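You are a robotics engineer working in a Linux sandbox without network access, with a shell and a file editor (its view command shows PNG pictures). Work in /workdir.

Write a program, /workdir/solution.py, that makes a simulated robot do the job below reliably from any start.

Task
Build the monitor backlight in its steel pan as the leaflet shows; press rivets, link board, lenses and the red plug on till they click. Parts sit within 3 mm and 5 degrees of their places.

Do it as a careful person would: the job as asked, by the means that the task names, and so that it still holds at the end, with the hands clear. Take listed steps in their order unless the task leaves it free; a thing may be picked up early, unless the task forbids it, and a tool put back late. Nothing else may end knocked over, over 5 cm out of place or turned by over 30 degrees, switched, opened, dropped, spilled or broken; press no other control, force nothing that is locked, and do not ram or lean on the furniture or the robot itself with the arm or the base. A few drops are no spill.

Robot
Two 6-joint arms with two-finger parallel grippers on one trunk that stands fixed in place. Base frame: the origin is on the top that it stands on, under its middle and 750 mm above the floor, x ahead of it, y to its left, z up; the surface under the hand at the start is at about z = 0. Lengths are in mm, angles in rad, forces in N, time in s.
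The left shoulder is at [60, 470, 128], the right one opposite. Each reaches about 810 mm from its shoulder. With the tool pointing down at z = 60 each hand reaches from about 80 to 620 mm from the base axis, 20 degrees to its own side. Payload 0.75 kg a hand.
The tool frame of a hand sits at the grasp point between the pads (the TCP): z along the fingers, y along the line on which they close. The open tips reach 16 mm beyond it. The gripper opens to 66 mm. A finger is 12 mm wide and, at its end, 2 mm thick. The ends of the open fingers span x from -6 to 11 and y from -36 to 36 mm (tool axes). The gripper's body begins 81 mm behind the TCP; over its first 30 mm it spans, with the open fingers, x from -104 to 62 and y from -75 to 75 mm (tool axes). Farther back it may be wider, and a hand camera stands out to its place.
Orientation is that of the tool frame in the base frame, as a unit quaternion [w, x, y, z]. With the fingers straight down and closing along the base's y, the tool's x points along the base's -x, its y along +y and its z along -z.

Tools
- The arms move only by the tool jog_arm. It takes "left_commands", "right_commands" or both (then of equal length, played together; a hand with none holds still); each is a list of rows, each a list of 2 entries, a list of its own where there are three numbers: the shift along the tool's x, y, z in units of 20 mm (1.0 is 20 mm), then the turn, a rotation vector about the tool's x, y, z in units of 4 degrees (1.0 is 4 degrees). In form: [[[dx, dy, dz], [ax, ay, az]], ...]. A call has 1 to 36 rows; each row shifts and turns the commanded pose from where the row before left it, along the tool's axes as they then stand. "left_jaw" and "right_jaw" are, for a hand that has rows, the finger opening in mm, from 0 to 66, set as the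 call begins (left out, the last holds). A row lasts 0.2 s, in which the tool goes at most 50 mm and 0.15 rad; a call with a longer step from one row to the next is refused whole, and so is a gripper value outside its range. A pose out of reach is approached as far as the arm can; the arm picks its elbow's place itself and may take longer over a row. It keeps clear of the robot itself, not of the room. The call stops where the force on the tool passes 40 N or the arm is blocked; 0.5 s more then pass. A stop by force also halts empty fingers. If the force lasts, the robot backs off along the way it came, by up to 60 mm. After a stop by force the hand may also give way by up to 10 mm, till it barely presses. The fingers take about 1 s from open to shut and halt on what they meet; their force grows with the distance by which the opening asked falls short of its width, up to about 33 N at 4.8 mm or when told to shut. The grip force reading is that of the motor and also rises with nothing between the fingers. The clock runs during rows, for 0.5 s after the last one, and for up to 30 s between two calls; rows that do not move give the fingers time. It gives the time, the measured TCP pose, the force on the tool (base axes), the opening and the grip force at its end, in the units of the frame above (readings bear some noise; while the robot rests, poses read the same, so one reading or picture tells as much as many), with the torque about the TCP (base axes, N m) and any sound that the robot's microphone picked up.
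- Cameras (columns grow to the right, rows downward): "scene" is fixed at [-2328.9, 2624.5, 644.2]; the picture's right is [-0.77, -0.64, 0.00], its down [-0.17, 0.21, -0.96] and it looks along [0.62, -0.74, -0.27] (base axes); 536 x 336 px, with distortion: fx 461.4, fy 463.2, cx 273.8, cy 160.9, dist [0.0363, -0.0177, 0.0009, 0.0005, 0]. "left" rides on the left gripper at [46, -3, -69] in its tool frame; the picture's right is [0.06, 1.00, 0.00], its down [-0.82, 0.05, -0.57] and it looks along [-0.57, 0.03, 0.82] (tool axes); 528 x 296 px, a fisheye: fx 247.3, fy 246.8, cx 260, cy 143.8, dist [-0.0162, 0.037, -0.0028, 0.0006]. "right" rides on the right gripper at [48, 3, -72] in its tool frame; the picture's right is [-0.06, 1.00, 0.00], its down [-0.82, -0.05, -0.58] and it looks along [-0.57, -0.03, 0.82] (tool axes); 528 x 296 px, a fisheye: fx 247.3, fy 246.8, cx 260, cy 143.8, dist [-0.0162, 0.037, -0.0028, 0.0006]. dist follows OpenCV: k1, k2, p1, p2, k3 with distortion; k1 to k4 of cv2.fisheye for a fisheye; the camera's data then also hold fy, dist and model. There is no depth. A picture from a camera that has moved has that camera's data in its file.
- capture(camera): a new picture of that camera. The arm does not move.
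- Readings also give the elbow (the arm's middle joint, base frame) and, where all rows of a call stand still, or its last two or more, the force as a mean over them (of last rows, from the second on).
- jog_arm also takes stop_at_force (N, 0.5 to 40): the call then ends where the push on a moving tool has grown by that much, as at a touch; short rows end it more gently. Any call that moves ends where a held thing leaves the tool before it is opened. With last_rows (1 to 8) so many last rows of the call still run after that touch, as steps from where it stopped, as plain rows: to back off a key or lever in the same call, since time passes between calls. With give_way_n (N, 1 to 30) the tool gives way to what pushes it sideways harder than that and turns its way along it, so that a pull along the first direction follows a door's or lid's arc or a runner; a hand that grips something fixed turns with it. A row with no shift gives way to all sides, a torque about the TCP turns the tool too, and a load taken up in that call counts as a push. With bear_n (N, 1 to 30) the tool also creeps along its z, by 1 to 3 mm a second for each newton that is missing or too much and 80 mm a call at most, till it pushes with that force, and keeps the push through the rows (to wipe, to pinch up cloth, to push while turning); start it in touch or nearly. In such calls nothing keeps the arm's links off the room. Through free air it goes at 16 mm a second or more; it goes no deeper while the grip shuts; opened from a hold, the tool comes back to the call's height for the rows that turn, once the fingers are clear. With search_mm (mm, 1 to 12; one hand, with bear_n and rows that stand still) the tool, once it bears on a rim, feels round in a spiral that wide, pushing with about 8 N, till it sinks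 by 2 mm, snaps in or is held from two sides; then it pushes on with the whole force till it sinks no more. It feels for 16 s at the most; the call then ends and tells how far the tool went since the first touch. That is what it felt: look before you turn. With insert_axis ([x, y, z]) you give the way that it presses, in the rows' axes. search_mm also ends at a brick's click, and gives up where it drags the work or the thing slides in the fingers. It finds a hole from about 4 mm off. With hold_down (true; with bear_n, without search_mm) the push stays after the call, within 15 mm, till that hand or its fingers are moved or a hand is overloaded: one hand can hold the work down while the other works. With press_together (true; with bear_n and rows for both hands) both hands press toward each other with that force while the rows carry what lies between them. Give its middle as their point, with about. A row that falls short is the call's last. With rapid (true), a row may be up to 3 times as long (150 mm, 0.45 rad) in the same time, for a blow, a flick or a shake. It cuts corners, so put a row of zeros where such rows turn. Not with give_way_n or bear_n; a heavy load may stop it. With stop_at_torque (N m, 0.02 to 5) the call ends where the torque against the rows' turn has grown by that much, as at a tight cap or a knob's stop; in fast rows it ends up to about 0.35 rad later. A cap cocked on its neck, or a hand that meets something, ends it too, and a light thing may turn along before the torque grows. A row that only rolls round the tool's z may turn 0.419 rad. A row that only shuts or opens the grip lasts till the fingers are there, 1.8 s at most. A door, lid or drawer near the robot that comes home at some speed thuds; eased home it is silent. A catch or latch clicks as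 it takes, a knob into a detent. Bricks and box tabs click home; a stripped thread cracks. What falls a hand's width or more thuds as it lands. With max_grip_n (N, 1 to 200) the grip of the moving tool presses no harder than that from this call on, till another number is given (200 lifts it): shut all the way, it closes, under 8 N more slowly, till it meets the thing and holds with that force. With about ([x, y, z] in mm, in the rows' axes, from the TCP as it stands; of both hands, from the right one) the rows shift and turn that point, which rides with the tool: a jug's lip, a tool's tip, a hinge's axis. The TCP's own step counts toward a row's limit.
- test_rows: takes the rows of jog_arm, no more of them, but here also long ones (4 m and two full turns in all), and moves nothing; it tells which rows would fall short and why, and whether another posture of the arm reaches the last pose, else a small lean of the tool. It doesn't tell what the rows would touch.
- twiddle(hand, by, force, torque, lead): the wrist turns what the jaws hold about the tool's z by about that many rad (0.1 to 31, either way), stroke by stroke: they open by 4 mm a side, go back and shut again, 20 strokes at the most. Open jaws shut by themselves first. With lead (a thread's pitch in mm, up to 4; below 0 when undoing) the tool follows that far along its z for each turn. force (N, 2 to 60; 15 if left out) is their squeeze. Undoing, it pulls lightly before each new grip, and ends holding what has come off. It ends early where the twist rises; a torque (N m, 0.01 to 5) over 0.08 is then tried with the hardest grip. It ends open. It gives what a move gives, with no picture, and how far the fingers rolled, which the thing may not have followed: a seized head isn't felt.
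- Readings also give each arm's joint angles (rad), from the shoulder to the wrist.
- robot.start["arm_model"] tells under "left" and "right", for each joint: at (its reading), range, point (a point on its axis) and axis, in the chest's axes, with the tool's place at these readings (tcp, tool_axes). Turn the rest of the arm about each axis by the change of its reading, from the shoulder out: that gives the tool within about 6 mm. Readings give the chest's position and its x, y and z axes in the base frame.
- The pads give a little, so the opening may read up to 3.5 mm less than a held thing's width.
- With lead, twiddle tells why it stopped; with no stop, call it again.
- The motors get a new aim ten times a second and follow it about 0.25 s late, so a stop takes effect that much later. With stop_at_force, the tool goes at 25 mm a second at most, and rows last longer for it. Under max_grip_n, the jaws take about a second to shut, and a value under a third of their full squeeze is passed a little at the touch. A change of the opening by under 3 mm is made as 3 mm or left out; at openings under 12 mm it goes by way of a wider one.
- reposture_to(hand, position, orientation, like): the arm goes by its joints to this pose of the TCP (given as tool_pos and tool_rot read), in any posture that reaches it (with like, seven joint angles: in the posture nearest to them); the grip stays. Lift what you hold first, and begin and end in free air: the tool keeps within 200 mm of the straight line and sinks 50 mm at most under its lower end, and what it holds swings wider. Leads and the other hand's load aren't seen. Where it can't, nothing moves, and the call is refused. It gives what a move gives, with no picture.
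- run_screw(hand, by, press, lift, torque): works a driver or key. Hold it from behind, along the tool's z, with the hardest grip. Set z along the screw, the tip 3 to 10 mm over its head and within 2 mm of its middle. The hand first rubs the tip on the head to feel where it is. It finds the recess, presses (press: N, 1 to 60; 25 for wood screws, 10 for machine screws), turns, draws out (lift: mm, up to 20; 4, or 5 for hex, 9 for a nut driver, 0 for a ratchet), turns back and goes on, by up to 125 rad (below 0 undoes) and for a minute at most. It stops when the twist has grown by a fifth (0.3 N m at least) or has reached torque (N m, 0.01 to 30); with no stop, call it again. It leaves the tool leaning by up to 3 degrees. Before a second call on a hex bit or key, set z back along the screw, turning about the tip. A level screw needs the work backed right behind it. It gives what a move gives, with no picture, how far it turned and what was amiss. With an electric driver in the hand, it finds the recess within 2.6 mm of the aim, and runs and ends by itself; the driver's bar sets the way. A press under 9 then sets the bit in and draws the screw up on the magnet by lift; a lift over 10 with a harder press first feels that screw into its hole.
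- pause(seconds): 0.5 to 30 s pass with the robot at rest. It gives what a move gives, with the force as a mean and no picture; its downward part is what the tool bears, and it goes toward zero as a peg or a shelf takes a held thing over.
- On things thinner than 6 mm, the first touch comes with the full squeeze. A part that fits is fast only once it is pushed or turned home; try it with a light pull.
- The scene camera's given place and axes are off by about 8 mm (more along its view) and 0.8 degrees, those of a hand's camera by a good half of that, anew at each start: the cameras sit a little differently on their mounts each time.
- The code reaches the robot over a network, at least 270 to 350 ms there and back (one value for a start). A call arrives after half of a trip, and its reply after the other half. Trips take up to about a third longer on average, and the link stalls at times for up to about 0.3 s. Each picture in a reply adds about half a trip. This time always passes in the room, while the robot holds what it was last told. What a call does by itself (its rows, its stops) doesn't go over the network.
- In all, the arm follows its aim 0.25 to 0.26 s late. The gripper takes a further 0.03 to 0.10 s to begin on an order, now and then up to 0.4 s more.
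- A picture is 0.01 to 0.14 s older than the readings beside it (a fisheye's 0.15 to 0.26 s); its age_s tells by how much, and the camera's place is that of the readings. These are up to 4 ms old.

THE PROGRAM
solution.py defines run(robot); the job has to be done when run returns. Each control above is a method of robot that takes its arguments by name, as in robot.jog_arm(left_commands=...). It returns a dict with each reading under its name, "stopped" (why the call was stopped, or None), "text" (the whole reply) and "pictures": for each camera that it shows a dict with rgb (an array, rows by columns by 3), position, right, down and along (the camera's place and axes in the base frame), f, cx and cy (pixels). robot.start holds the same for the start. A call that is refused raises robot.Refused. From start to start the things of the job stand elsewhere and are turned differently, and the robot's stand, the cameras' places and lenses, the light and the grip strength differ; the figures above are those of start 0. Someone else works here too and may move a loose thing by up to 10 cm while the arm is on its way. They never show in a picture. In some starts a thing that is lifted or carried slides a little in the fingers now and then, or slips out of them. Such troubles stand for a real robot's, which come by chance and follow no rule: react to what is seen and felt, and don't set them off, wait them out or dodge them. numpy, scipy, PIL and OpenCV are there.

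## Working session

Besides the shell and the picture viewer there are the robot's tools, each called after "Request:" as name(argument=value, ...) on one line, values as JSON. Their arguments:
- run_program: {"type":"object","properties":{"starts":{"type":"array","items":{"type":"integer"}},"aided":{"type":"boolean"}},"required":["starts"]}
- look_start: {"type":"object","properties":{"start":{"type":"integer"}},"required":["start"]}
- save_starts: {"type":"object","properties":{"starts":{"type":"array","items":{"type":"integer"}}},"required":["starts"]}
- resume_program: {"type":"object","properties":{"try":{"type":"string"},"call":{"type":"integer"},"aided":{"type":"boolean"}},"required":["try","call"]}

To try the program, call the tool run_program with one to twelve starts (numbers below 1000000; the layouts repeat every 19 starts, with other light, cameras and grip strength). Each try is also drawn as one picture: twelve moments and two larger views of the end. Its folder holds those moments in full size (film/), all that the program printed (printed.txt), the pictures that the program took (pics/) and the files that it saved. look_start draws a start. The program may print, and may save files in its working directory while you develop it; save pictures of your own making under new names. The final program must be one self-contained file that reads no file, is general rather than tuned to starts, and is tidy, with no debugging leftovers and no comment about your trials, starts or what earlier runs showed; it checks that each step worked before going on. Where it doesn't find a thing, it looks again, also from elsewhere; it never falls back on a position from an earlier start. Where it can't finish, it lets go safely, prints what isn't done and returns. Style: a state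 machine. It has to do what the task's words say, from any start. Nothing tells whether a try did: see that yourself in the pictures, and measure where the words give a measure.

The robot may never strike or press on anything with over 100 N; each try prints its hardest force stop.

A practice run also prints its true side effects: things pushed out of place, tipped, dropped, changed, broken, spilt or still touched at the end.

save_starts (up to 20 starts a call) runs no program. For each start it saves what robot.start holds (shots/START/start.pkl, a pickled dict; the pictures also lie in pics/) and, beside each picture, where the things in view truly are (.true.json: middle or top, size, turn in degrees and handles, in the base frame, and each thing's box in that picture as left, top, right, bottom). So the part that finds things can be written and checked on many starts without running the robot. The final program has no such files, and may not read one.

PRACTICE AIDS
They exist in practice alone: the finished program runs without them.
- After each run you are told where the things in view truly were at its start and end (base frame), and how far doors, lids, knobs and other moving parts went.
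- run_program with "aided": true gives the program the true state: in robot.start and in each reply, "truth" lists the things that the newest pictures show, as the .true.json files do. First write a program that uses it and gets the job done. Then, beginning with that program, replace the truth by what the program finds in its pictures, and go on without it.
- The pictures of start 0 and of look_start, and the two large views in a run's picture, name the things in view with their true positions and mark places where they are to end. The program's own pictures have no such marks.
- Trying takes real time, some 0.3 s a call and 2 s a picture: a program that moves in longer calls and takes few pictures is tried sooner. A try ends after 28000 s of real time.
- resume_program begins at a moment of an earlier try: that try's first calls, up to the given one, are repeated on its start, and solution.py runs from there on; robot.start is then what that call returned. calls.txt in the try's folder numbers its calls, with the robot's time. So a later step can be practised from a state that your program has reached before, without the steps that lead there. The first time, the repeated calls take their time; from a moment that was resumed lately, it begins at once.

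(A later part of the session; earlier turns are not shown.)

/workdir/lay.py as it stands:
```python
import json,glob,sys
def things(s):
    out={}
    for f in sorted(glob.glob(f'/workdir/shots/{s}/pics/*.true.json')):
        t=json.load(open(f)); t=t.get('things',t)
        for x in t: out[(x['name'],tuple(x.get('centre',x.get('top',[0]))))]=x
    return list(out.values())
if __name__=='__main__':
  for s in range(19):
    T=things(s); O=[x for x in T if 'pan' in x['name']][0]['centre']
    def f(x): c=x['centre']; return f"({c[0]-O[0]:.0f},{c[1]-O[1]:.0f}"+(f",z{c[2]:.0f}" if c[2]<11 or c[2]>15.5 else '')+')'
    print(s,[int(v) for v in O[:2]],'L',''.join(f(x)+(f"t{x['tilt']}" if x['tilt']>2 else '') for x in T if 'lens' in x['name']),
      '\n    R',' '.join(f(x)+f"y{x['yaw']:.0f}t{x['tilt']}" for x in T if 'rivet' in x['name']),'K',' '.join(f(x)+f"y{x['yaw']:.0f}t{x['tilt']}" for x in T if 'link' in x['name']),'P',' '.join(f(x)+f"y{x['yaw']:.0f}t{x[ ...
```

```bash
cd /workdir; cat src/f_cell.py src/g_parts.py src/h_plan.py
```

```text
from e_move import *
# ---------------------------------------------------------------- finding the kit


class Link:
    """The connection to the robot, with its latest readings and the number of clicks that were heard."""

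    def __init__(self, robot):
        self.robot, self.reply, self.clicks = robot, robot.start, 0

    def call(self, name, **arguments):
        self.reply = getattr(self.robot, name)(**arguments)
        self.clicks += str(self.reply.get("heard")).count("snap")
        return self.reply


def plan_view(things, half, step):
    """Seen from above: 1 where these things are light, -1 where they are dark."""
    xs, ys = (np.arange(-n, n + 1, step) for n in half)
    eye = np.array([0, 0, 3000.0])
    points = np.stack(np.broadcast_arrays(xs[:, None], ys, 10.0), -1)
    paint = cast(eye, unit(points.reshape(-1, 3) - eye), things)[2].reshape(points.shape[:2])
    return np.where(PAINT_YUV[paint, 0] > 100, 1.0, -1.0).astype(np.float32)


def guess_kit(pictures, things, step=5.0):
    """Lays the pictures on the table and finds the kit's pattern there. Gives the base's pose in the kit."""
    xs, ys = np.arange(-100, 900, step), np.arange(-750, 750, step)
    points = np.stack(np.broadcast_arrays(xs[:, None], ys, 10.0), -1)
    total, count = np.zeros(points.shape[:2], np.float32), np.zeros(points.shape[:2], np.float32)
    for picture in pictures:
        eye, pixels = picture.frame[:3, 3], picture.project(points)
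        rays = unit(points - eye)
        free = cast(eye, rays.reshape(-1, 3), picture.riders())[0].reshape(count.shape) == 0
        seen = picture.inside(pixels) & free & (rays[..., 2] < -0.55)
        light = picture.sample(pixels)[..., 0]
        if seen.any():
            total += seen * np.tanh(4 * np.log((light + 1) / (0.55 * np.percentile(light[seen], 92))))
            count += seen
    total /= np.maximum(count, 1)
    pattern = np.pad(plan_view(things, (180, 350), step), ((35, 35), (8, 8)))
    middle, best = (np.array(pattern.shape[::-1]) - 1) / 2, (-np.inf, None)
    for turn in np.arange(-40, 41, 4.0):
        turned = cv2.warpAffine(pattern, cv2.getRotationMatrix2D(tuple(middle), turn, 1), pattern.shape[::-1])
        _, score, _, (column, row) = cv2.minMaxLoc(cv2.matchTemplate(total, turned, cv2.TM_CCORR))
        if score > best[0]:
            best = score, pose((xs[row] + middle[1] * step, ys[column] + middle[0] * step, 0), about(2, turn * DEG))
    return inv(best[1])


def fit_camera(picture, things, sigma, stages, most=600):
    """Corrects the picture's pose so that the things fall where they are seen."""
    fit = Fit([picture], things, [], picture.frame @ FOCUS, sigma, stages, spacing=4, most=most)
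    picture.frame = inv(fit.motion) @ picture.frame
    return fit


def search_camera(picture, things, guesses, sigma):
    """Like fit_camera, from several rough guesses."""
    tried = []
    for guess in guesses:
        picture.frame = guess
        tried.append((fit_camera(picture, things, sigma, ((6, 5), (3, 5), (2, 4), (1, 3), (1, 2))), picture.frame))
    fit, picture.frame = max(tried, key=lambda entry: entry[0].support)
    return fit


def fit_mount(arm, pictures):
    """Finds the camera's place on the hand, and its blur, from the open fingers' outlines."""
    lightest = copy.copy(pictures[0])
    lightest.rgb, lightest.own = np.max([p.rgb for p in pictures], 0), []
    lightest.tint(1)
    guesses = [arm.mount @ pose(d) for d in np.r_[[(0, 0, 0)], 7 * np.eye(3), -7 * np.eye(3), [12 * EZ, -12 * EZ]]]
    fit = search_camera(lightest, fingers(arm.opening), guesses, (7, 7, 9, 0.004, 0.004, 0.004))
    fit = fit_camera(lightest, fingers(arm.opening), (3, 3, 3, 0.01, 0.01, 0.01), ((1, 2), (1, 2)))
    if fit.support > 0.4:
        arm.camera = arm.mount = lightest.frame
        arm.mount_weight = np.linalg.inv(2 * fit.cover + np.diag([0.1, 0.1, 0.3, 0.002, 0.002, 0.002]) ** 2)
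    return fit.support


def fit_blur(pictures, things):
    blurs, misfits = np.array([0.6, 0.75, 0.9, 1.1, 1.3, 1.55, 1.8]), []
    for blur in blurs:
        for picture in pictures:
            picture.blur = blur
        misfits.append(np.mean(np.log(np.hstack([Profiles(p, things, [], 1, 6, 200).misfit.min(1) for p in pictures]))))
    return float(blurs[np.argmin(misfits)])


def place_picture(arm, picture):
    """Gives a picture the pose that the arm's readings say, and the fingers that are in its way."""
    picture.frame = arm.tip_at(picture.joints) @ arm.camera
    picture.own = [(solids, inv(arm.camera) @ place) for solids, place in fingers(picture.opening)]


def fit_arm(arm, pictures, things):
    """Calibrates an arm from its first pictures. Gives how many of them agree."""
    arm.base, arm.offsets, arm.sightings = np.eye(4), np.zeros(6), []
    for picture in pictures:
        place_picture(arm, picture)
    arm.base = guess_kit(pictures, things)
    for rough in (True, True, False):
        arm.sightings = []
        for picture in pictures:
            place_picture(arm, picture)
            picture.balance(things)
            turns = np.r_[[(0, 0, 0)], 3 * DEG * np.eye(3)[:2], -3 * DEG * np.eye(3)[:2]] if rough else [(0, 0, 0)]
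            fit = search_camera(picture, things, [picture.frame @ pose(rotation=rot(t)) for t in turns],
                                (15, 15, 15, 0.06, 0.06, 0.06) if rough else (3, 3, 3, 0.01, 0.01, 0.01))
            if fit.support > 0.4:
                arm.sightings.append((picture.joints, picture.frame @ FOCUS, 2 * fit.cover))
        if not arm.sightings:
            return 0
        misses = arm.calibrate(8)
    return int(np.sum(misses < 40))
from f_cell import *
# ---------------------------------------------------------------- the parts and how they can be held

STEEPEST, FLATTEST = 43 * DEG, -53 * DEG        # how far the hand can lean before it meets the table


def finger_points(depths=(0, 2, 4.5, 7.5, 11, 15, 20, 26, 33, 40)):
    """Points on both shut fingers, and the way in which each moves as they open."""
    one = np.array([(x, y, -d) for d in depths for y in (0.1 * d, 1.6 + 0.445 * d)
                    for x in np.linspace(-4.95 - 0.356 * d, 4.95 + 0.196 * d, 4)])
    points = np.r_[one, one * [1, -1, 1]]
    return points, np.repeat([0.5 * EY, -0.5 * EY], len(one), 0)


def body_points():
    """Points on the rest of the hand and the wrist, from between the fingers' ends."""
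    rows = [(26, -60, 55), (-35, -66, 55), (20, -88, 78), (-40, -88, 78), (50, -83, 11), (61, -95, 11),
            (-107, -112, 35), (-118, -130, 35), (-80, -155, 35), (20, -115, 78), (-40, -115, 78)]
    rows += [(x, z, 50) for x in (-45, 45) for z in (-170, -240)]
    return np.array([(x, y, z) for x, z, half in rows for y in np.linspace(-half, half, 2 + half // 13)], float)


(FINGER_POINTS, FINGER_WAYS), BODY_POINTS = finger_points(), body_points()


class Kind:
    """A kind of part.

    turns: the turns about its z that leave it looking the same (0 for any);
    rests: the turns about its x at which it lies still on a table;
    entry: how far above its seat it is clear of it.
    """

    def __init__(self, name, solids, turns, rests, entry):
        self.name, self.solids, self.turns, self.entry = name, solids, turns, entry
        self.points = np.vstack([np.linspace(a, b, 2 + int(norm(b - a) / 3))
                                 for s in solids for a, b in s.points[s.edges[s.sharp, :2]]] + [s.points for s in solids])
        self.points = self.points[np.unique(self.points.round(1), axis=0, return_index=True)[1]]
        self.middle = (self.points.min(0) + self.points.max(0)) / 2
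        self.reach = np.linalg.norm(self.points - self.middle, axis=1).max()
        self.rests = [self.lying(about(0, angle * DEG)) for angle in rests]
        self.grasps, self.widths, self.costs = np.zeros((0, 4, 4)), np.zeros(0), np.zeros(0)

    def lying(self, rotation):
        """Its pose with this rotation, its middle over the origin and its lowest point at height 0."""
        middle = rotation @ self.middle
        return pose((-middle[0], -middle[1], -(self.points @ rotation[2]).min()), rotation)

    def allow(self, heading, width, across, heights, leans, cost=0.0, deepest=4.0, at=0.0, avoid=(), floors=None):
        """Adds grasps on two faces width apart. Each goes as deep as the table and the part itself let it."""
        frame = about(2, heading)
        patch = np.array([(at + x, 0, z) for x in np.linspace(-across, across, 13)
                          for z in np.linspace(*heights, 15)]) @ frame.T
        fingers_open = FINGER_POINTS + FINGER_WAYS * (width + 2.5)
        for lean in leans:
            rotation = pointing(heading, lean * DEG)
            under = [rest for rest in (self.rests if floors is None else floors) if rest[2, :3] @ rotation[:, 2] < -0.6]
            options = []
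            for side in np.arange(-4, 4.1, 1.0):
                for depth in np.arange(deepest, -5, -0.5):
                    tip = pose(patch.mean(0) + rotation @ (side, 0, depth), rotation)
                    points = apply(tip, fingers_open)
                    if (all(apply(rest, points)[:, 2].min() > 1.2 for rest in under)
                            and all(solid.distance(points).min() > 0.9 for solid in self.solids + list(avoid))):
                        x, _, z = apply(inv(tip), patch).T
                        covered = np.mean((z < -0.7) & (x < 4.2 - 0.196 * z) & (x > -4.2 + 0.356 * z))
                        options.append((0.15 / (covered + 0.01) + 0.03 * abs(side), len(options), tip))
                        break
            if options and min(options)[0] < 1.6:
                self.grasps = np.r_[self.grasps, [min(options)[2]]]
                self.widths, self.costs = np.r_[self.widths, width], np.r_[self.costs, cost + min(options)[0]]

    def equals(self, place):
        """The poses that look the same as this one; of a round part that lies, those with a level y."""
        if self.turns:
            return place @ turned(2, np.arange(self.turns) * 2 * np.pi / self.turns)
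        level = np.arctan2(place[2, 1], place[2, 0])
        return place @ turned(2, level + np.arange(24) * np.pi / 12)


PAN = Kind("pan", pan_shape(), 1, (), 0.0)
BAR = Kind("bar", bar_shape(), 1, (0,), 6.3)
RIVET = Kind("rivet", rivet_shape(), 0, (90, 180), 7.0)
LINK = Kind("link board", link_shape(), 2, (0, 63.4, 105), 5.6)
LENS = Kind("lens", lens_shape(), 0, (0, 90, 180), 3.1)
PLUG = Kind("plug", plug_shape(), 1, (90, -90, 180), 6.8)
CORD_ROOT = Solid([(x, 2.2 * np.cos(t), 6.35 + 2.2 * np.sin(t)) for x in (8.9, 16) for t in np.arange(8) * np.pi / 4],
                  "red")


def list_grasps():
    every, upper = range(-180, 180, 10), range(-90, 91, 10)
    for heading in (np.pi / 2, -np.pi / 2):
        for at in (18.0, -37.0):
            BAR.allow(heading, 18.4, 4, (0, 3), range(-20, 21, 10), 0.2 * (at < 0), 2.8, at * np.sign(heading), floors=[])
    for kind, width, heights in ((RIVET, 11.6, (0.3, 8.7)), (LENS, 16.8, (0.3, 7.0))):
        kind.allow(0, width, 0, heights, every,
                   floors=[np.eye(4)] + [rest @ turned(2, a) for rest in kind.rests for a in (np.pi / 2, -np.pi / 2)])
    LINK.allow(0, 10.8, 9, (2, 9.7), range(-40, 41, 10))
    LINK.allow(np.pi / 2, 18.2, 5.3, (2, 9.7), upper, 0.3,
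               floors=[rest @ turned(2, a) for rest in LINK.rests for a in (0, np.pi)])
    for heading in (0, np.pi):
        PLUG.allow(heading, 11.0, 8.9, (0, 12.7), range(-40, 41, 10), avoid=[CORD_ROOT], floors=[np.eye(4)])
        PLUG.allow(heading + np.pi / 2, 17.8, 5.5, (0, 12.7), every, avoid=[CORD_ROOT], floors=[np.eye(4)] + PLUG.rests)


list_grasps()


class Part:
    def __init__(self, kind, place):
        self.kind, self.place = kind, place
        self.seated = False

    @property
    def middle(self):
        return apply(self.place, self.kind.middle)

    @property
    def thing(self):
        return self.kind.solids, self.place


class Seat:
    """Where a part belongs, on the pan or on another part."""

    def __init__(self, kind, on, position):
        self.kind, self.on, self.position = kind, on, position

    @property
    def place(self):
        place = self.on.place @ pose(self.position)
        return place if place[0, 0] > 0 else place @ turned(2, np.pi)

    def like(self, place):
        """The seat's pose, turned about its z to be as near to this pose as the part's shape allows."""
        between = self.place[:3, :3].T @ place[:3, :3]
        turn = np.arctan2(between[1, 0] - between[0, 1], between[0, 0] + between[1, 1])
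        return self.place @ turned(2, turn - wrap(turn, 2 * np.pi / self.kind.turns) if self.kind.turns else turn)
from g_parts import *
# ---------------------------------------------------------------- planning grasps and ways

TRAVEL = 58.0           # the fingertips' height between places
WALL = -575.0           # how far to the right the upper arm may swing
REGRASP = 4.0           # the cost of putting a part down on the way


class Ground:
    """The height of things as seen from above, in cells of a millimetre, also widened by some margins."""
    CORNER, SIZE = np.array([-420, -660]), np.array([800, 1320])

    def __init__(self, things=(), under=None):
        self.heights = np.zeros(self.SIZE, np.float32) if under is None else under.heights.copy()
        self.widened = {}
        for solids, place in things:
            for solid in solids:
                self.add(solid, place)

    def add(self, solid, place):
        corners = apply(place, solid.points)[:, :2] - self.CORNER
        low, high = (np.clip(v, 0, self.SIZE).astype(int) for v in (corners.min(0), corners.max(0) + 2))
        xs, ys = (np.arange(low[k], high[k]) + self.CORNER[k] for k in (0, 1))
        top, bottom = np.full((len(xs), len(ys)), np.inf), -np.inf
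        for plane in solid.planes:
            normal = place[:3, :3] @ plane[:3]
            level = normal @ place[:3, 3] - plane[3] - normal[0] * xs[:, None] - normal[1] * ys
            if normal[2] > -1e-4:
                top = np.minimum(top, level / max(normal[2], 1e-4))
            else:
                bottom = np.maximum(bottom, level / normal[2])
        patch = self.heights[low[0]:high[0], low[1]:high[1]]
        patch[:] = np.maximum(patch, np.where(top >= bottom, top, 0))

    def height(self, points, margin=0):
        if margin not in self.widened:
            disc = cv2.getStructuringElement(cv2.MORPH_ELLIPSE, (2 * margin + 1,) * 2)
            self.widened[margin] = cv2.dilate(self.heights, disc)
        cells = np.clip((points[..., :2] - self.CORNER + 0.5).astype(int), 0, self.SIZE - 1)
        return self.widened[margin][cells[..., 0], cells[..., 1]]

    def gap(self, points, margin):
        """How high the lowest of the points is above what lies within the margin of it."""
        return (points[..., 2] - self.height(points, margin)).min(-1)


def surroundings(arms):
    """Room that is not the hands': the leaflet and cartons behind the kit, the wall, and the robot's stand."""
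    leaflet = Solid([(x, y, z) for x, z in ((168, 0), (380, 0), (380, 292)) for y in (-232, 236)], "white")
    things = [([leaflet, box((255, 380), (-660, 660), (0, 90), "any"), box((-420, 380), (-660, -620), (0, 900), "any"),
                box((-130, 150), (345, 660), (0, 85), "any")], np.eye(4))]
    for arm in arms:
        x, y, _ = arm.shoulder
        things.append(([box((x - 105, x + 105), (y - 105, y + 105), (0, 50), "any"),
                        box((x - 70, x + 70), (y - 70, y + 70), (0, 175), "any"),
                        box((-100, 90), (-470, 470), (0, 30), "any"), box((-60, 45), (-70, 70), (0, 900), "any")],
                       arm.base))
    return things


def raised(tips, height=TRAVEL):
    return shifted(tips, np.maximum(height - tips[..., 2, 3], 12)[..., None] * EZ)


def strain(arm, tips):
    """How awkward these poses are for the arm; infinite where it cannot take them."""
    q = arm.joints_for(tips)
    corner = apply(arm.base, arm.shoulder + 300 * np.sin(q[..., 1, None]) * about(2, arm.sign * q[..., 0])[..., 0])
    cost = (3 * np.maximum(0.95 - q[..., 2], 0) + 3 * np.maximum(0.6 - q[..., 4], 0)
            + 3 * np.maximum(q[..., 4] - 1.95, 0) + 0.12 * q[..., 3] ** 2 + 0.04 * q[..., 5] ** 2
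            + 0.03 * np.maximum(WALL + 20 - corner[..., 1], 0))
    return np.where(np.all((q > JOINT_LOW) & (q < JOINT_HIGH), -1) & (corner[..., 1] > WALL), cost, np.inf)


def rate_hand(arm, ground, tips):
    """The cost of coming straight down to each of these poses, leaving aside what the fingers meet."""
    costs = np.full(tips.shape[:-2], np.inf)
    lean = np.arctan2(tips[..., 2, 0], -tips[..., 2, 2])
    able = (lean < STEEPEST) & (lean > FLATTEST) & (np.abs(tips[..., 2, 1]) < 0.3)
    some = tips[able]
    above = raised(some)
    cost = np.maximum(strain(arm, some), strain(arm, above)) + 0.7 * lean[able] ** 2 + 20 * some[:, 2, 1] ** 2
    cost[np.abs(arm.joints_for(some) - arm.joints_for(above)).max(-1, initial=0) > 0.6] = np.inf
    near = np.isfinite(cost)
    gap = ground.gap(spread_out(some[near], BODY_POINTS), 8)
    cost[near] += np.where(gap > 3, 0.06 * np.maximum(18 - gap, 0), np.inf)
    costs[able] = cost
    return costs


def finger_gap(ground, tips, openings, margin):
    return ground.gap(spread_out(tips, FINGER_POINTS + FINGER_WAYS * openings[..., None, None]), margin)


class Options:
    """For each grasp of a part that lies in a given way: its cost to one arm, and the best pose of the fingers."""

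    def __init__(self, arm, kind, place, ground, fingers_too=True, own=None, cord=None):
        tips = kind.equals(place)[:, None] @ kind.grasps
        costs = rate_hand(arm, ground, tips)
        openings = np.broadcast_to(kind.widths + 7, costs.shape).copy()
        able = np.isfinite(costs)
        if fingers_too and able.any():
            some, shut, cost = tips[able], openings[able] - 7, costs[able]
            cost += np.where(finger_gap(ground, some, shut, 1) > 0.3, 0, np.inf)
            tried = []
            for spare, price in ((13, 0.0), (9, 0.15), (6, 0.4)):
                tried.append(price + np.where(finger_gap(own or ground, some, shut + spare, 1) > 0.3, 0, np.inf)
                             + 0.6 * (finger_gap(ground, some, shut + spare, 3) < 0.3)
                             + (0 if cord is None else 0.15 * np.clip(-finger_gap(cord, some, shut + spare, 1), 0, 15)))
            costs[able], openings[able] = cost + np.min(tried, 0), shut + np.array([13, 9, 6])[np.argmin(tried, 0)]
        best = costs.argmin(0), np.arange(len(kind.grasps))
        self.costs, self.tips, self.openings, self.place = costs[best], tips[best], openings[best], place


class Move:
    """One carry: which arm takes the part how, and where it leaves it."""

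    def __init__(self, arm, part, grasp, start, end, final, cost):
        self.arm, self.part, self.final, self.cost = arm, part, final, cost
        self.grasp, self.width = part.kind.grasps[grasp], part.kind.widths[grasp]
        self.pick, self.opening = start.tips[grasp], start.openings[grasp]
        self.target = end.tips[grasp] @ inv(self.grasp)


def spare_places(kind, ground, spots):
    """Ways to lay a part down on those spots of the board that are free."""
    places = []
    for spot in spots:
        for rest in kind.rests:
            upright = not kind.turns and abs(rest[2, 2]) > 0.9
            for turn in [0] if upright else np.arange(12) * np.pi / 6:
                place = pose((*spot, BOARD_TOP), about(2, turn)) @ rest
                if ground.height(apply(place, kind.points), 13).max() < BOARD_TOP + 0.5:
                    places.append(place)
    return places


def plan_move(arms, part, seat, ground, spots, cord=None, direct=True, shunned=()):
    """The first carry on the cheapest way to the seat, with stops on the board where one grasp will not do."""
    kind, own = part.kind, Ground([part.thing], ground)
    starts = [Options(arm, kind, part.place, ground, own=own, cord=cord) for arm in arms]
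    ends = [Options(arm, kind, seat, ground) for arm in arms]
    first = np.array([start.costs for start in starts]) + kind.costs
    for side, tip in shunned:
        for row, arm, start in zip(first, arms, starts):
            row += (arm.side == side) * 2.0 * (np.abs(start.tips[:, :3, :3] - tip[:3, :3]).max((1, 2)) < 0.4)
    last = np.array([end.costs for end in ends])
    total = first + last + (0 if direct else np.inf)
    a, g = np.unravel_index(total.argmin(), total.shape)
    move = Move(arms[a], part, g, starts[a], ends[a], True, total[a, g])
    places = spare_places(kind, ground, spots) if move.cost > REGRASP + 1 else []
    if places:
        stops = [[Options(arm, kind, place, ground, False) for arm in arms] for place in places]
        costs = np.array([[option.costs for option in stop] for stop in stops])
        onward = (costs + kind.costs + last).min((1, 2))
        for _ in range(2):
            arriving = (costs + onward[:, None, None] + REGRASP).min(0)
            onward = np.minimum(onward, (costs + kind.costs + arriving).min((1, 2)))
        far = np.array([0.002 * norm(place[:3, 3] - part.middle) for place in places])
        total = first + costs + (onward + far)[:, None, None] + REGRASP
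        s, a, g = np.unravel_index(total.argmin(), total.shape)
        if total[s, a, g] < move.cost:
            move = Move(arms[a], part, g, starts[a], stops[s][a], False, total[s, a, g])
    return move if np.isfinite(move.cost) else None
```

```bash
cd /workdir; cat src/i_find.py src/j_work.py exp.py dev.py solution.py; python3 lay.py
```

```text
from h_plan import *
# ---------------------------------------------------------------- finding parts in pictures


def dropped(kind, place, ground):
    """The pose lowered onto the ground, and tipped over the board's edge if it lies across that."""
    middle = apply(place, kind.middle)
    beyond = np.abs(middle[:2]) - (BOARD_X, BOARD_Y)
    axis = int(np.argmax(beyond))
    tips = np.arange(0, 46, 3) * DEG if abs(beyond[axis]) < kind.reach else np.zeros(1)
    outward = np.sign(middle[axis]) * (1, -1)[axis]
    places = pose(middle, about(1 - axis, outward * tips)) @ pose(-middle) @ place
    gaps = ground.gap(spread_out(places, kind.points), 0)
    best = np.argmax(gaps - 1.5 * tips)
    return shifted(places[best], -gaps[best] * EZ)


def guesses_for(kind, middle, ground, heading=None):
    """The ways in which a part may lie with its middle about here."""
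    holders = {RIVET: RIVET_HOLDERS, PLUG: [PLUG_HOLDER]}.get(kind, [])
    guesses = [pose((*holder, HOLDER_TOP), about(2, np.pi / 2)) for holder in holders if norm(middle[:2] - holder) < 14]
    for rest in kind.rests:
        if not kind.turns and abs(rest[2, 2]) > 0.9:
            turns = [0]
        elif heading is not None:
            turns = [heading, heading + np.pi][:1 + (abs(rest[2, 2]) < 0.9)]
        else:
            turns = np.arange(12) * np.pi / 6
        guesses += [dropped(kind, pose((*middle[:2], 0), about(2, turn)) @ rest, ground) for turn in turns]
    return guesses


def refine(kind, place, pictures, others, sigma=(1.5, 1.5, 0.7, 0.05, 0.05, 0.1), stages=((1, 3), (1, 2)), most=300):
    """The pose near this one that fits the pictures best, and that fit."""
    fit = Fit(pictures, [(kind.solids, place)], others, pose(apply(place, kind.middle)), sigma, stages, 2.5, most)
    return fit.motion @ place, fit


def locate(kind, guesses, pictures, others):
    """Tries all guesses roughly and the best ones closely. Gives (pose, fit) pairs, the best first."""
    rough = [refine(kind, g, pictures, others, (3, 3, 1, 0.1, 0.1, 0.25), ((2, 5), (1, 3)), 120) for g in guesses]
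    rough.sort(key=lambda entry: -entry[1].support)
    fine = [refine(kind, place, pictures, others) for place, _ in rough[:5]]
    return sorted(fine, key=lambda entry: -entry[1].support)
from i_find import *
# ---------------------------------------------------------------- the two arms at the kit

SURVEY = ((270, 200, 200, -10, 20), (330, 130, 170, -75, 15), (260, 30, 160, -110, 5),
          (250, 60, 130, 20, 10), (300, 170, 130, -40, -10))


class Cell:
    """Both arms, what is known of the parts, and the ways to look and move among them."""

    def __init__(self, robot):
        self.link = Link(robot)
        self.arms = [Arm("left", self.link), Arm("right", self.link)]
        self.pan = Part(PAN, np.eye(4))
        self.pan.seated = True
        self.parts = [self.pan] + [Part(BAR, pose((0, y, REST_TOP), about(2, np.pi / 2))) for y in REST_YS]
        self.floor = None

    def things(self, without=None):
        return [(KIT, np.eye(4))] + [part.thing for part in self.parts if part is not without]

    def landmarks(self):
        return [(KIT, np.eye(4))] + [part.thing for part in self.parts if part.kind in (PAN, BAR) and not self.holder(part)]

    def holder(self, part):
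        return next((arm for arm in self.arms if arm.load and arm.load[0] is part), None)

    def ground(self, without=None):
        return Ground(self.things(without)[1:], self.floor)

    def snap(self, arm):
        picture = Picture(self.link.robot.capture(camera=arm.side)["pictures"][arm.side])
        picture.joints, picture.opening, picture.blur = arm.joints, arm.opening, arm.blur
        place_picture(arm, picture)
        return picture

    def look(self, arm):
        """A picture, with its colours balanced and its pose checked against the kit."""
        picture = self.snap(arm)
        fingers_only = list(picture.own)
        if arm.load:
            picture.own.append((arm.load[0].kind.solids, inv(arm.camera) @ arm.load[1]))
        factors = picture.balance(self.things())
        if factors is None:
            picture.tint(arm.colours)
        else:
            arm.colours = factors
        fit = fit_camera(picture, self.landmarks(), (1.5, 1.5, 1.5, 0.008, 0.008, 0.008), ((2, 3), (1, 3), (1, 2)))
        if fit.support > 0.35 and fit.count > 80:
            arm.sightings.append((picture.joints, picture.frame @ FOCUS, 2 * fit.cover))
            arm.calibrate()
        place_picture(arm, picture)
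        if fit.count > 80:
            fit_camera(picture, self.landmarks(), (0.3, 0.3, 0.3, 0.002, 0.002, 0.002), ((1, 2),))
        picture.own, picture.support = fingers_only, fit.support
        return picture

    def calibrate(self, arm):
        side, pictures = -arm.sign, []
        for x, y, z, heading, lean in SURVEY:
            q = arm.solve(pose((x, side * y, z + 15), pointing(side * heading * DEG, lean * DEG)))
            if pictures:
                arm.follow([q], rest=1)
            else:
                arm.anchor(q)
            pictures.append(self.snap(arm))
        fit_mount(arm, pictures)
        agreeing = fit_arm(arm, pictures, self.landmarks())
        arm.blur = fit_blur(pictures, self.landmarks())
        return agreeing

    def park(self, arm):
        spot = arm.base @ pose((270, -arm.sign * 340, 130), pointing(arm.sign * 0.55))
        if norm(arm.tip[:3, 3] - spot[:3, 3]) > 40:
            if self.floor is None:
                arm.follow([arm.joints_for(spot)])
            else:
                self.travel(arm, spot)

    def make_room(self, arm, tip):
        """Parks the other arm if it is anywhere near."""
        other = next(a for a in self.arms if a is not arm)
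        self.park(other)

    def travel(self, arm, tip, **options):
        """Rises, swings over whatever lies between, and comes down to the pose."""
        part = arm.load[0] if arm.load else None
        ground, start = self.ground(part), arm.tip
        points = np.r_[BODY_POINTS, FINGER_POINTS[::3] + FINGER_WAYS[::3] * arm.opening]
        if part:
            points = np.r_[points, apply(arm.load[1], part.kind.points[::4])]
        ends = [t if t[2, 3] > TRAVEL - 14 else raised(t) for t in (start, tip)]
        first, last = (arm.joints_for(t) for t in ends)
        count = 1 + int(max(np.abs(last - first).max() / 0.12, norm(tip[:3, 3] - start[:3, 3]) / 30))
        tips = np.array([arm.tip_at(q) for q in np.linspace(first, last, count + 1)])
        level = np.linspace(ends[0][2, 3], ends[1][2, 3], count + 1)
        tips = shifted(tips, np.maximum(level - tips[:, 2, 3], 0)[:, None] * EZ)
        lifts = np.clip(14 - ground.gap(spread_out(tips, points), 8), 0, 90) * (count > 1)
        lifts = (lifts[:, None] - 12 * np.abs(np.subtract.outer(*[np.arange(count + 1)] * 2))).max(0)
        tips = list(shifted(tips, lifts[:, None] * EZ))
        return arm.follow(list(arm.joints_for(np.array(line(start, tips[0]) + tips[1:] + line(tips[-1], tip)))), **options)

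    def viewpoints(self, arm, point, ground, lean, heading):
        """A pose near the given lean and heading from which the camera sees the point well, and its cost."""
        shoulder = apply(arm.base, arm.shoulder)
        natural = np.arctan2(*(point - shoulder)[1::-1])
        turns, leans = np.meshgrid(np.arange(-150, 151, 15) * DEG, np.arange(-35, 41, 5) * DEG)
        rotations = pointing(natural + turns.ravel(), leans.ravel())
        tips = pose(point - rotations @ (8, 0, 42), rotations)
        tips = shifted(tips, np.maximum(TRAVEL - 10 - tips[:, 2, 3], 0)[:, None] * EZ)
        costs = (0.4 * rate_hand(arm, ground, tips) + 3 * (leans.ravel() - lean) ** 2 + 0.5 * (turns.ravel() - heading) ** 2)
        return tips[costs.argmin()], costs.min()

    def close_views(self, point, prefer=None):
        """Two pictures of a place from different sides."""
        ground = self.ground()
        plans = [[self.viewpoints(arm, point, ground, lean * DEG, heading * DEG) for lean, heading in ((-22, 35), (12, -20))]
                 for arm in self.arms]
        costs = [sum(cost for _, cost in plan) - 0.6 * (arm is prefer) for arm, plan in zip(self.arms, plans)]
        arm, pictures = self.arms[np.argmin(costs)], []
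        for tip, cost in plans[np.argmin(costs)]:
            if np.isfinite(cost):
                self.make_room(arm, tip)
                self.travel(arm, tip, jaw=66, rest=1)
                pictures.append(self.look(arm))
        return pictures

    def see_load(self, arm, picture):
        """Finds where the held part sits between the fingers. Gives how well that fits."""
        part, hold = arm.load
        tip = picture.frame @ inv(arm.camera)
        place, others = tip @ hold, self.things(part)
        pivot = pose(tip[:3, 3] - 1.5 * tip[:3, 2], tip[:3, :3])
        turn = 0.02 if part.kind is BAR else 0.06
        fit = Fit([picture], [(part.kind.solids, place)], others, pivot,
                  (0.7, 0.4, 0.4, 0.01, turn, 0.02), ((2, 3), (1, 3), (1, 2)), 2.0)
        arm.load = part, inv(tip) @ fit.motion @ place
        part.place = fit.motion @ place
        return fit

    def see_seat(self, picture, seat):
        """Finds where the pan has got to in its jig, and then the part that bears the seat."""
        built = [part for part in self.parts if part.seated]
        others = [(KIT, np.eye(4))] + [part.thing for part in self.parts if not part.seated]
        fit = Fit([picture], [part.thing for part in built], others, pose(seat.place[:3, 3]),
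                  (0.6, 0.6, 0.1, 0.0005, 0.0005, 0.004), ((1, 3), (1, 2)))
        for part in built:
            part.place = fit.motion @ part.place
        note("pan", fit.support, fit.count, fit.twist[:3], self.pan.place[:3, 3])
        if seat.on is not self.pan:
            fit = Fit([picture], [seat.on.thing], self.things(seat.on), pose(seat.place[:3, 3]),
                      (0.3, 0.3, 0.05, 0.0005, 0.0005, 0.003), ((1, 2), (1, 2)), 2.0)
            seat.on.place = fit.motion @ seat.on.place
            note("on", fit.support, fit.count, fit.twist[:3])


def note(*words):
    print("   ", *(round(w, 2) if isinstance(w, float) else w for w in words))
from dev import *
SPOTS=[(x,y) for x in (-120,) for y in range(-250,131,50)]+[(x,y) for x in (-60,0,60,110) for y in (-165,-210,-280)]
PICS=[]
def pick(c,m,pics=()):
    arm,part=m.arm,m.part; c.make_room(arm,m.pick)
    c.travel(arm,shifted(m.pick,24*EZ),jaw=m.opening+6,rest=1); p=c.look(arm); PICS.append(p)
    place,fit=refine(part.kind,part.place,[p],c.things(part),(1.5,1.5,.2,.01,.01,.05))
    part.place=place; tip=fit.motion@m.pick
    arm.glide(shifted(tip,1*EZ),jaw=m.opening,speed=15); e=arm.tip[:3,3]-tip[:3,3]; e2=arm.settle(tip,.8,.6)
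    arm.jaws(0); off=log6(inv(arm.tip)@tip); arm.load=part,exp6(off*[1,0,1,0,1,0])@inv(m.grasp); note('pre',fit.support,fit.twist[:3],'at',e,e2,'grip',arm.opening,m.width,off[:3])
def hover(c,m,h,seat=None,off=(0,0,0)):
    arm=m.arm; c.travel(arm,shifted(m.target@inv(arm.load[1]),(h+5)*EZ),rest=1); p=c.look(arm); f=c.see_load(arm,p); PICS.append(p)
    note('load',f.support,f.count,f.twist[:3],f.twist[3:]/DEG,'w',arm.opening,'kit',p.support)
    if seat: c.see_seat(p,seat); m.target=seat.like(m.target)
    tip=shifted(m.target@inv(arm.load[1]),off); arm.glide(shifted(tip,h*EZ)); note('hover',arm.tip[:3,3]-tip[:3,3]-h*EZ,arm.settle(shifted(tip,h*EZ),.7,.9,3)); return tip
def where(arm,m,tag):
    T=arm.tip@arm.load[1]; note(tag,T[:3,3]-m.target[:3,3],(rotvec(T@inv(m.target))/DEG).round(1),'w',arm.opening)
def release(c,m):
    arm=m.arm; arm.send([arm.relax()]); arm.jaws(m.width+9,3); m.part.place=m.target; arm.load=None
    arm.glide(shifted(arm.tip,30*EZ),jaw=m.width+9); p=c.look(arm); PICS.append(p)
    T,f=refine(m.part.kind,m.target,[p],c.things(m.part),(.7,.7,1.5,.02,.02,.02)); note('after',f.support,f.twist[:3],f.twist[3:]/DEG)
def plan(c,part,seat,**k):
    t0=time.time(); m=plan_move(c.arms,part,seat,c.ground(part),k.pop('spots',SPOTS),**k); ln=lambda t:round(np.arctan2(t[2,0],-t[2,2])/DEG)
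    print(part.kind.name,m.arm.side,m.final,round(m.cost,2),'lean',ln(m.pick),ln(m.target@m.grasp),'open',m.opening,'to',m.target[:3,3],m.arm.joints_for(m.target@m.grasp),round(time.time()-t0,1)); return m
def inspect(c,k,p,arm=None,part=None):
    ps=c.close_views(p,arm); res=locate(k,guesses_for(k,p,c.floor),ps,c.things(part)); PICS.extend(ps); T=res[0][0]
    if k is PLUG:
        red=[sum(q.sample(q.project(apply(X,[(12,0,6.3),(14,0,6.3)]))[None])[0,:,1].sum() for q in ps) for X in (T,T@turned(2,np.pi))]; note('cord',red)
        if red[1]>red[0]: T=T@turned(2,np.pi)
    return T
def install(c,part,seat,forces=(4,8,12,16,20,25,30),off=(0,0,0),**k):
    while True:
        m=plan(c,part,seat.place,**k); a=m.arm; pick(c,m)
        if m.final: break
        tip=hover(c,m,3); a.glide(tip,speed=5,free=False); where(a,m,'put'); release(c,m); part.place=inspect(c,part.kind,part.middle,a,part)
    e=part.kind.entry; tip=hover(c,m,e+2,seat,off); a.glide(shifted(tip,(e-3)*EZ),speed=3,free=False); where(a,m,'touch'); n=c.link.clicks
    for F in forces:
        a.send([a.bearing(shifted(tip,(a.tip[2,3]-tip[2,3])*EZ),-F*EZ)],speed=10); where(a,m,f'F={F}')
        if c.link.clicks>n and part.kind is not LINK: break
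    release(c,m); part.seated=True
import sys; sys.path.insert(0,'/workdir/src'); sys.path.insert(0,'/workdir')
import glob,os,importlib
globals().update({k:v for k,v in vars(importlib.import_module(os.path.basename(sorted(glob.glob('/workdir/src/[a-z]_*.py'))[-1])[:-3])).items() if not k.startswith('__')})
import pickle,time,io
np.set_printoptions(suppress=True,linewidth=190,precision=2)
KINDS={k.name:k for k in (PAN,BAR,RIVET,LINK,LENS,PLUG)}
class Spy:
    """counts calls, reports sounds and stops"""
    def __init__(s,robot,n=0): s._r=robot; s.n=n; s.start=robot.start; s.Refused=robot.Refused; s.truth=robot.start.get('truth'); s.clock=0
    def __getattr__(s,name):
        def f(**k):
            r=getattr(s._r,name)(**k); s.n+=1
            if name!='capture': s.clock=r.get('clock')
            if r.get('truth'): s.truth=r['truth']
            ex={k:v for k,v in r.items() if not k.startswith(('left','right','chest')) and k not in('stopped','text','clock','pictures','taken','truth') and v}
            if ex or r['stopped']: print(f'   [call {s.n}]',r['stopped'] or '',ex or '')
            return r
        return f
class Dumper(pickle.Pickler):
    def persistent_id(s,o):
        if isinstance(o,Spy): return 'robot'
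        if isinstance(o,Kind): return o.name
        if o is FINGER: return 'F1'
        if o is OTHER_FINGER: return 'F2'
        for k in KINDS.values():
            if o is k.solids: return 'S'+k.name
    def reducer_override(s,o):
        if type(o) is Picture:
            d=dict(vars(o)); d.pop('yuv'); d['rgb']=d['rgb'].astype(np.float16); return _pic,(),d,None,None,_setpic
        if type(o) is Ground:
            import zlib; return _ground,(zlib.compress(o.heights.tobytes(),1),)
        return NotImplemented
def _pic(): return Picture.__new__(Picture)
def _setpic(p,d): p.__dict__.update(d); p.rgb=p.rgb.astype(np.float32); p.tint(1)
def _ground(b):
    import zlib; g=Ground(); g.heights=np.frombuffer(zlib.decompress(b),np.float32).reshape(g.SIZE).copy(); return g
def save(o,f): 
    with open(f,'wb') as h: Dumper(h).dump(o)
def load(f,robot=None):
    class L(pickle.Unpickler):
        def persistent_load(s,i): return robot if i=='robot' else FINGER if i=='F1' else OTHER_FINGER if i=='F2' else KINDS[i] if i in KINDS else KINDS[i[1:]].solids
    return L(open(f,'rb')).load()
def mark(cell,o=None):
    n=cell.link.robot.n; save(cell if o is None else o,f'at{n}.pkl'); print(f'== call {n} t={cell.link.robot.clock}')
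def layout(s):
    import lay
    T=lay.things(s%19); O=np.array([t['centre'] for t in T if 'pan' in t['name']][0],float); O[2]=0
    return [(k,np.array(t['centre'])-O,t) for t in T for k,n in ((RIVET,'rivet'),(LINK,'link'),(LENS,'lens'),(PLUG,'plug')) if n in t['name']]
def show(arm,tag='',ref=None):
    t=arm.tip; print(tag,(t[:3,3]-(0 if ref is None else ref[:3,3])).round(2),'w',arm.opening,'F',arm.reading('wrist_force'))
def crop(p,centre,half=40,scale=6,gain=1.0,things=None,gamma=1.0):
    u,v=p.project(np.array(centre,float)); hx,hy=(half,half) if np.isscalar(half) else half
    M=np.array([[scale,0,(hx-u)*scale],[0,scale,(hy-v)*scale]],float)
    im=cv2.warpAffine(p.rgb[...,::-1].copy(),M,(int(2*hx*scale),int(2*hy*scale)),flags=cv2.INTER_CUBIC)
    im=np.clip(255*(np.clip(im*gain,0,255)/255)**gamma,0,255).astype(np.uint8)
    if things:
        pts=edge_points(p,things,4/scale)[0]; eye=p.frame[:3,3]
        near=cast(eye,unit(pts-eye),list(things)+p.riders())[0]; pts=pts[near*(np.linalg.norm(pts-eye,axis=1)-.6)<1]
        for x,y in p.project(pts)@M[:,:2].T+M[:,2]:
            if 0<=x<im.shape[1]-1 and 0<=y<im.shape[0]-1: im[int(round(y)),int(round(x))]=(0,255,0)
    return im
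def grid(ims,cols,out='/workdir/v/a.png'):
    ims=list(ims)
    while len(ims)%cols: ims.append(ims[0]*0)
    cv2.imwrite(out,np.vstack([np.hstack(ims[i:i+cols]) for i in range(0,len(ims),cols)]))
LOG=[]
_send=Arm.send
def _logged(s,aims,**k):
    q0,a0=s.joints,s.aim; r=_send(s,aims,**k)
    LOG.append(dict(side=s.side,q0=q0,a0=a0,aims=np.array(aims),aim=s.aim,q=s.joints,k=k,done=r,F=s.reading('wrist_force'),M=s.reading('torque'),load=s.load[0].kind.name if s.load else None,by=[f.name for f in __import__('traceback').extract_stack(limit=4)[:-1]],drag=s.drag.copy())); return r
Arm.send=_logged
import sys,os; sys.path.insert(0,'/workdir')
from exp import *
S=int(os.getcwd().split('start')[-1].split('_')[0])
def run(robot):
    robot=Spy(robot); c=Cell(robot); L,R=c.arms
    c.park(L); print(c.calibrate(R)); c.park(R); print(c.calibrate(L))
    c.floor=Ground([(KIT,np.eye(4))]+surroundings(c.arms))
    for k,p,t in layout(S): c.parts.append(Part(k,dropped(k,pose((*p[:2],0),about(2,t['yaw']*DEG+np.pi/2))@k.rests[0],c.floor)))
    bars=c.parts[1:3]
    for bar,x in zip(bars,(34,-34)): install(c,bar,Seat(BAR,c.pan,(x,0,BAR_LEVEL)),(3,6))
    mark(c)
    for r,bar in zip([p for p in c.parts if p.kind is RIVET],bars):
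        r.place=inspect(c,RIVET,r.middle,None,r); install(c,r,Seat(RIVET,bar,(0,BOSS_Y,3)),(5,10,15,20,25))
    mark(c)
    r=[p for p in c.parts if p.kind is LINK][0]; r.place=inspect(c,LINK,r.middle,None,r); install(c,r,Seat(LINK,c.pan,(0,BLADE_Y,25)))
    mark(c); save(PICS,'pics.pkl'); save(LOG,'log.pkl')
    for a in c.arms: print(a.drag*1e3)
0 [378, -5] L (96,34)(33,-232)(17,-326,z9)t38(140,-154)(103,-326,z9)t36(166,-310,z9)t39 
    R (50,-141)y-64t91 (-20,-250,z17)y-90t0 K (-82,-280)y90t0 P (52,140)y-62t90 B 
1 [328, 45] L (-42,-170)(101,-258)(34,-329,z5)(129,74)(128,-308)(6,-289) 
    R (79,-184)y-56t91 (-16,-339,z6)y-92t91 K (-90,-225)y0t0 P (53,142)y153t90 B 
2 [328, 45] L (-45,-152)(9,-258)(43,-267)(142,-210)(101,-275)(150,-280) 
    R (2,-163)y18t91 (-47,-375,z6)y-146t91 K (-82,-292)y-73t0 P (93,137)y131t86 B 
3 [278, -5] L (-12,-157)(154,-329,z5)(132,-287)(27,-153)(146,-231)(30,-237) 
    R (131,84)y-54t91 (-42,-378,z6)y86t91 K (-88,-283)y163t0 P (-6,59,z16)y6t90 B 
4 [328, 45] L (99,-75)(49,-314)(123,-314)(101,46)(10,-289)(72,-277) 
    R (99,-107)y-22t91 (-113,-352,z6)y-143t91 K (-90,-225)y0t0 P (53,142)y-121t90 B 
5 [278, -5] L (132,-177)(166,-231,z9)t42(41,-310)(109,-69)(117,-325,z9)t39(150,-283) 
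    R (12,-157)y-2t91 (-52,-212)y-43t91 K (-83,-347,z8)y92t0 P (131,114)y-1t90 B 
6 [328, 45] L (104,-85)(170,-325,z5)(1,-224)(140,-128)(6,-312)(105,-314) 
    R (123,-201)y-80t91 (-55,-220)y25t91 K (-67,-307)y-34t0 P (125,76)y-30t90 B 
7 [328, 45] L (101,-136)(23,-327,z9)t33(94,-297)(89,142)(134,-222)(17,-260) 
    R (148,-144)y36t91 (-88,-328,z6)y170t91 K (-90,-225)y0t0 P (101,14)y9t90 B 
8 [278, 45] L (94,-13)(125,-327,z9)t31(165,-299,z9)t41(143,-52)(135,-252)(27,-290) 
    R (107,-77)y-27t91 (-15,-276)y-77t91 K (-46,-220)y-93t0 P (51,142)y-10t90 B 
9 [378, 45] L (65,-277)(65,-318)(144,-134)(25,-225)(138,-226) 
    R (-77,-202)y-72t91 K (-58,-352)y25t6 P (107,30)y-75t90 B 
10 [328, 45] L (139,-89)(0,-304)(29,-227)(21,-266)(38,-329,z5) 
    R (139,-198)y47t91 (-86,-231)y-33t91 K (-112,-329)y-149t52 P (50,142)y-6t90 B 
11 [328, -5] L (126,-178)(51,-303)(126,-280)(63,-206)(169,-322,z5)(15,-268) 
    R (109,48)y-59t91 (-57,-256)y14t91 K (-97,-331)y135t58 P (55,139)y105t90 B 
12 [328, 45] L (13,-183)(68,-262)(143,-233)(-34,-170)(13,-234)(26,-287) 
    R (110,-181)y-39t91 (-57,-201)y42t91 K (-18,-362,z8)y-140t109 P (139,-14)y81t90 B 
13 [328, 45] L (100,6)(67,-258)(71,-312)(-17,-180)(139,-290)(13,-268) 
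    R (99,-108)y-3t91 (-71,-339,z6)y88t91 K (-57,-250)y-173t0 P (49,140)y10t90 B 
14 [328, 45] L (98,4)(188,-232,z5)t180(88,-237)(40,-188)(107,-298)(11,-310) 
    R (33,-141)y-67t91 (-48,-223)y90t91 K (-84,-329)y-32t52 P (-6,59,z16)y12t90 B 
15 [328, 45] L (140,102)(158,-263)(16,-346,z5)t180(-8,-173)(23,-228)(169,-325,z5) 
    R (-71,-276)y-12t91 K (-21,-329)y-3t6 P (95,-27)y-39t87 B 
16 [328, 45] L (127,39)(37,-326,z9)t42(154,-286)(93,24)(71,-284)(139,-252) 
    R (-7,-395,z6)y-44t91 K (-71,-213)y-155t0 P (115,76)y26t90 B 
17 [378, 45] L (142,-127)(34,-326,z9)t39(121,-318)(106,-133)(154,-282)(10,-270) 
    R (141,-36)y24t91 (-40,-302)y-25t91 K (-90,-225)y0t0 P (-2,53,z16)y-74t90 B 
18 [328, 45] L (134,45)(106,-326,z9)t35(151,-312)(-5,140)(106,-253)(153,-275) 
    R (127,-30)y-61t91 (-37,-228)y-33t91 K (-39,-311)y-1t0 P (112,77)y-49t90 B 
```

```bash
cd /workdir; cat runs/018_start1/printed.txt | cut -c1-220; ls runs/018_start1; cat t13.py
```

```text
5
5
bar left True 0.19 lean 0 0 open 31.4 to [34.  0. 15.] [ 0.93  0.63  1.29  0.04  1.21 -0.63] 0.0
    pre 0.75 [ 0.02 -0.05 -0.14] at [0.02 0.   1.18] [-0.51 -0.52  0.08] grip 16.8 18.4 [-1.49 -0.5  -0.2 ]
    load 0.64 323 [-0.1   0.08  0.67] [ 0.1  -0.25  0.35] w 16.8 kit 0.83
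    pan 0.79 304 [ 0.06 -0.04  0.04] [ 0.06 -0.01  0.05]
    hover [ 1.47  0.68 -0.89] [-0.18  0.7  -2.6 ]
    touch [-0.75  0.69  3.7 ] [ 0.   0.1 -0. ] w 16.8
    F=3 [-0.82  0.7   3.7 ] [ 0.1 -0.  -0. ] w 16.8
    F=6 [-0.64  0.26  3.53] [-0.1 -0.  -0. ] w 16.8
    after 0.79 [-0.01 -0.17 -1.12] [-0.75 -0.23 -0.1 ]
bar left True 0.17 lean 0 0 open 31.4 to [-33.94  -0.    15.06] [ 1.04  0.52  1.5   0.04  1.12 -0.52] 0.0
    pre 0.79 [-0.04  0.01 -0.1 ] at [-0.39 -0.23  0.74] [-0.02  0.42 -0.44] grip 16.8 18.4 [-0.27 -0.37 -0.55]
    load 0.62 323 [0.17 0.06 0.34] [ 0.06 -0.24 -0.3 ] w 16.8 kit 0.88
    pan 0.89 376 [-0.03  0.12  0.04] [0.02 0.07 0.08]
    hover [ 1.35 -2.17  1.84] [ 0.83 -0.13 -0.48]
    touch [-0.2   0.22  4.4 ] [0.  0.2 0.2] w 16.8
    F=3 [-0.01  0.1   4.21] [0.  0.1 0. ] w 16.8
    F=6 [-0.35  0.12  4.1 ] [0.  0.2 0. ] w 16.8
    after 0.8 [-0.53 -0.09 -1.18] [-0.66  0.25  0.06]
== call 65 t=117.0
rivet right False 5.91 lean -3 0 open 24.6 to [  59.5  -209.13   12.78] [ 0.77  0.48  1.59 -0.08  1.11 -1.38] 0.3
    pre 0.68 [ 0.42 -0.26 -0.02] at [ 0.31 -1.01  0.21] [-0.34 -0.43 -1.42] grip 10.6 11.6 [-0.93 -0.13 -1.16]
    load 0.67 116 [ 0.08  0.11 -0.16] [ 0.01 -3.53 -0.24] w 10.6 kit 0.81
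    hover [-1.31  1.35  0.28] [-0.08  0.41  0.61]
    put [-0.98 -0.68  0.64] [ 0.1 -0.2  0.2] w 10.6
    after 0.7 [-0.41 -0.56 -2.17] [ 0.07  0.14 -0.77]
rivet right True 1.56 lean 37 -50 open 24.6 to [ 33.9  -87.98  18.02] [ 0.67  0.82  1.19  0.8   1.45 -2.04] 0.0
    pre 0.62 [-0.12  0.03 -0.08] at [-0.02  0.73  1.06] [-0.19  0.52  0.22] grip 10.2 11.6 [-0.89  0.3   0.  ]
    load 0.78 79 [-0.39 -0.09  0.28] [-0.04 -0.61  0.09] w 10.2 kit 0.8
    pan 0.77 500 [ 0.18 -0.06  0.14] [ 0.13 -0.01  0.23]
    on 0.82 463 [-0.24  0.44  0.05]
    hover [ 0.55  0.04 -0.61] [ 0.55  0.04 -0.61]
    touch [ 0.41 -0.16  6.74] [0.5 0.6 0.1] w 10.2
    F=5 [ 0.41 -0.07  6.75] [0.5 0.6 0.1] w 10.2
    F=10 [ 0.39 -0.12  6.81] [ 0.3 -0.1  0.2] w 10.2
    F=15 [ 0.32 -0.13  6.86] [ 0.3 -0.3  0.3] w 10.2
    F=20 [ 0.29 -0.07  6.91] [ 0.1 -0.5  0.5] w 10.2
    F=25 [ 0.51 -0.46  5.89] [-0.3 -0.7  0.2] w 10.2
    after 0.16 [ 0.33  0.4  -0.61] [-0.38 -0.46 -0.01]
rivet right True 3.48 lean 43 -50 open 17.6 to [-33.92 -88.    18.19] [ 1.38  0.87  1.1  -0.83  1.68  2.14] 0.0
    pre 0.67 [-0.16 -0.05 -0.08] at [-0.14 -0.42  0.13] [-0.14 -0.42  0.13] grip 10.6 11.6 [ 0.49  0.08 -0.36]
    load 0.7 86 [-0.43 -0.    0.21] [-0.14 -5.21  0.85] w 10.6 kit 0.81
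    pan 0.79 500 [-0.    0.12 -0.01] [0.11 0.12 0.24]
    on 0.65 196 [-0.01 -0.07  0.01]
    hover [-1.95  0.85 -2.45] [ 1.13  0.9  -1.37]
    touch [0.73 1.52 6.74] [-0.2 -0.   0. ] w 10.6
    F=5 [0.73 1.55 6.84] [ 0.3 -0.2 -0.1] w 10.6
    F=10 [0.78 1.39 6.84] [ 0.4 -0.1  0.1] w 10.6
    F=15 [0.86 1.27 6.95] [ 0.5  0.1 -0.3] w 10.6
    F=20 [0.77 1.27 6.97] [ 0.7  0.3 -0.4] w 10.6
    F=25 [0.9  1.04 6.98] [ 1.1  0.6 -0.3] w 10.6
    after 0.14 [-0.34 -0.42  0.71] [ 0.1  -0.04  0.03]
== call 138 t=241.9
link board left True 1.56 lean -40 -40 open 23.8 to [ 0.17 92.1  25.33] [ 1.18  0.26  2.05 -0.94  0.8   1.89] 0.0
    pre 0.94 [-0.05 -0.47 -0.11] at [ 3.1  -0.11  2.49] [-1.45  1.52 -2.58] grip 14.9 10.8 [-2.31  0.84 -0.78]
    load 0.81 402 [-0.51  0.24  0.05] [ 0.66  0.1  -1.18] w 14.9 kit 0.83
    pan 0.77 500 [-0.22  0.01  0.01] [-0.08  0.12  0.29]
    hover [-0.48 -1.48  0.91] [-0.66 -0.13 -0.18]
    touch [-1.31  0.13  5.08] [-0.  -0.1 -0. ] w 14.9
    F=4 [-1.01  0.26  4.78] [ 0.1 -0.  -0.2] w 14.9
    F=8 [-1.3   0.05  4.51] [ 0.1  0.2 -0.3] w 14.9
    F=12 [-1.39  0.17  4.22] [-0.   0.2 -0. ] w 14.9
    F=16 [-1.43  0.15  4.19] [-0.2  0.3  0. ] w 14.9
    F=20 [-1.63  0.1   2.9 ] [-0.4  0.6  0.1] w 14.9
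    F=25 [-1.61  0.15  2.91] [-0.4  0.6  0.2] w 14.9
    F=30 [-1.62  0.11  2.71] [-0.5  0.6  0.4] w 14.9
    after 0.92 [0.57 0.16 0.79] [ 0.04 -0.26 -0.08]
== call 170 t=297.5
[   2.26    9.98    9.69    1.71    1.25    4.92 8420.57   -0.16   -7.86   10.22   -0.85   -6.55    3.94]
[   3.53   11.77    8.87    1.57    3.1     4.97 8966.7    -3.21    2.45   -0.98    0.79    1.08   -3.4 ]
at138.pkl
at170.pkl
at65.pkl
calls.txt
film
film.png
log.pkl
pics
pics.pkl
printed.txt
solution.py
from dev import *
f=lambda v:''.join(f'{x:6.1f}' for x in v)
for e in load(sys.argv[1])[:int(sys.argv[2])]:
    K=Kinematics(e['side']); J=K.slopes(e['q'],K.chain(e['q'])[2][:3,3]); t=-J.T@np.r_[e['F'],np.array(e['M'])*1000]/STIFFNESS*1e3
    print(e['by'][-2][:6].ljust(6),str(len(e['aims'])).rjust(2),'dq',f(np.clip((e['q']-e['q0'])*1e3,-99,99)),' |aim-q',f((e['aim']-e['q'])*1e3),' |read',f(t))
```

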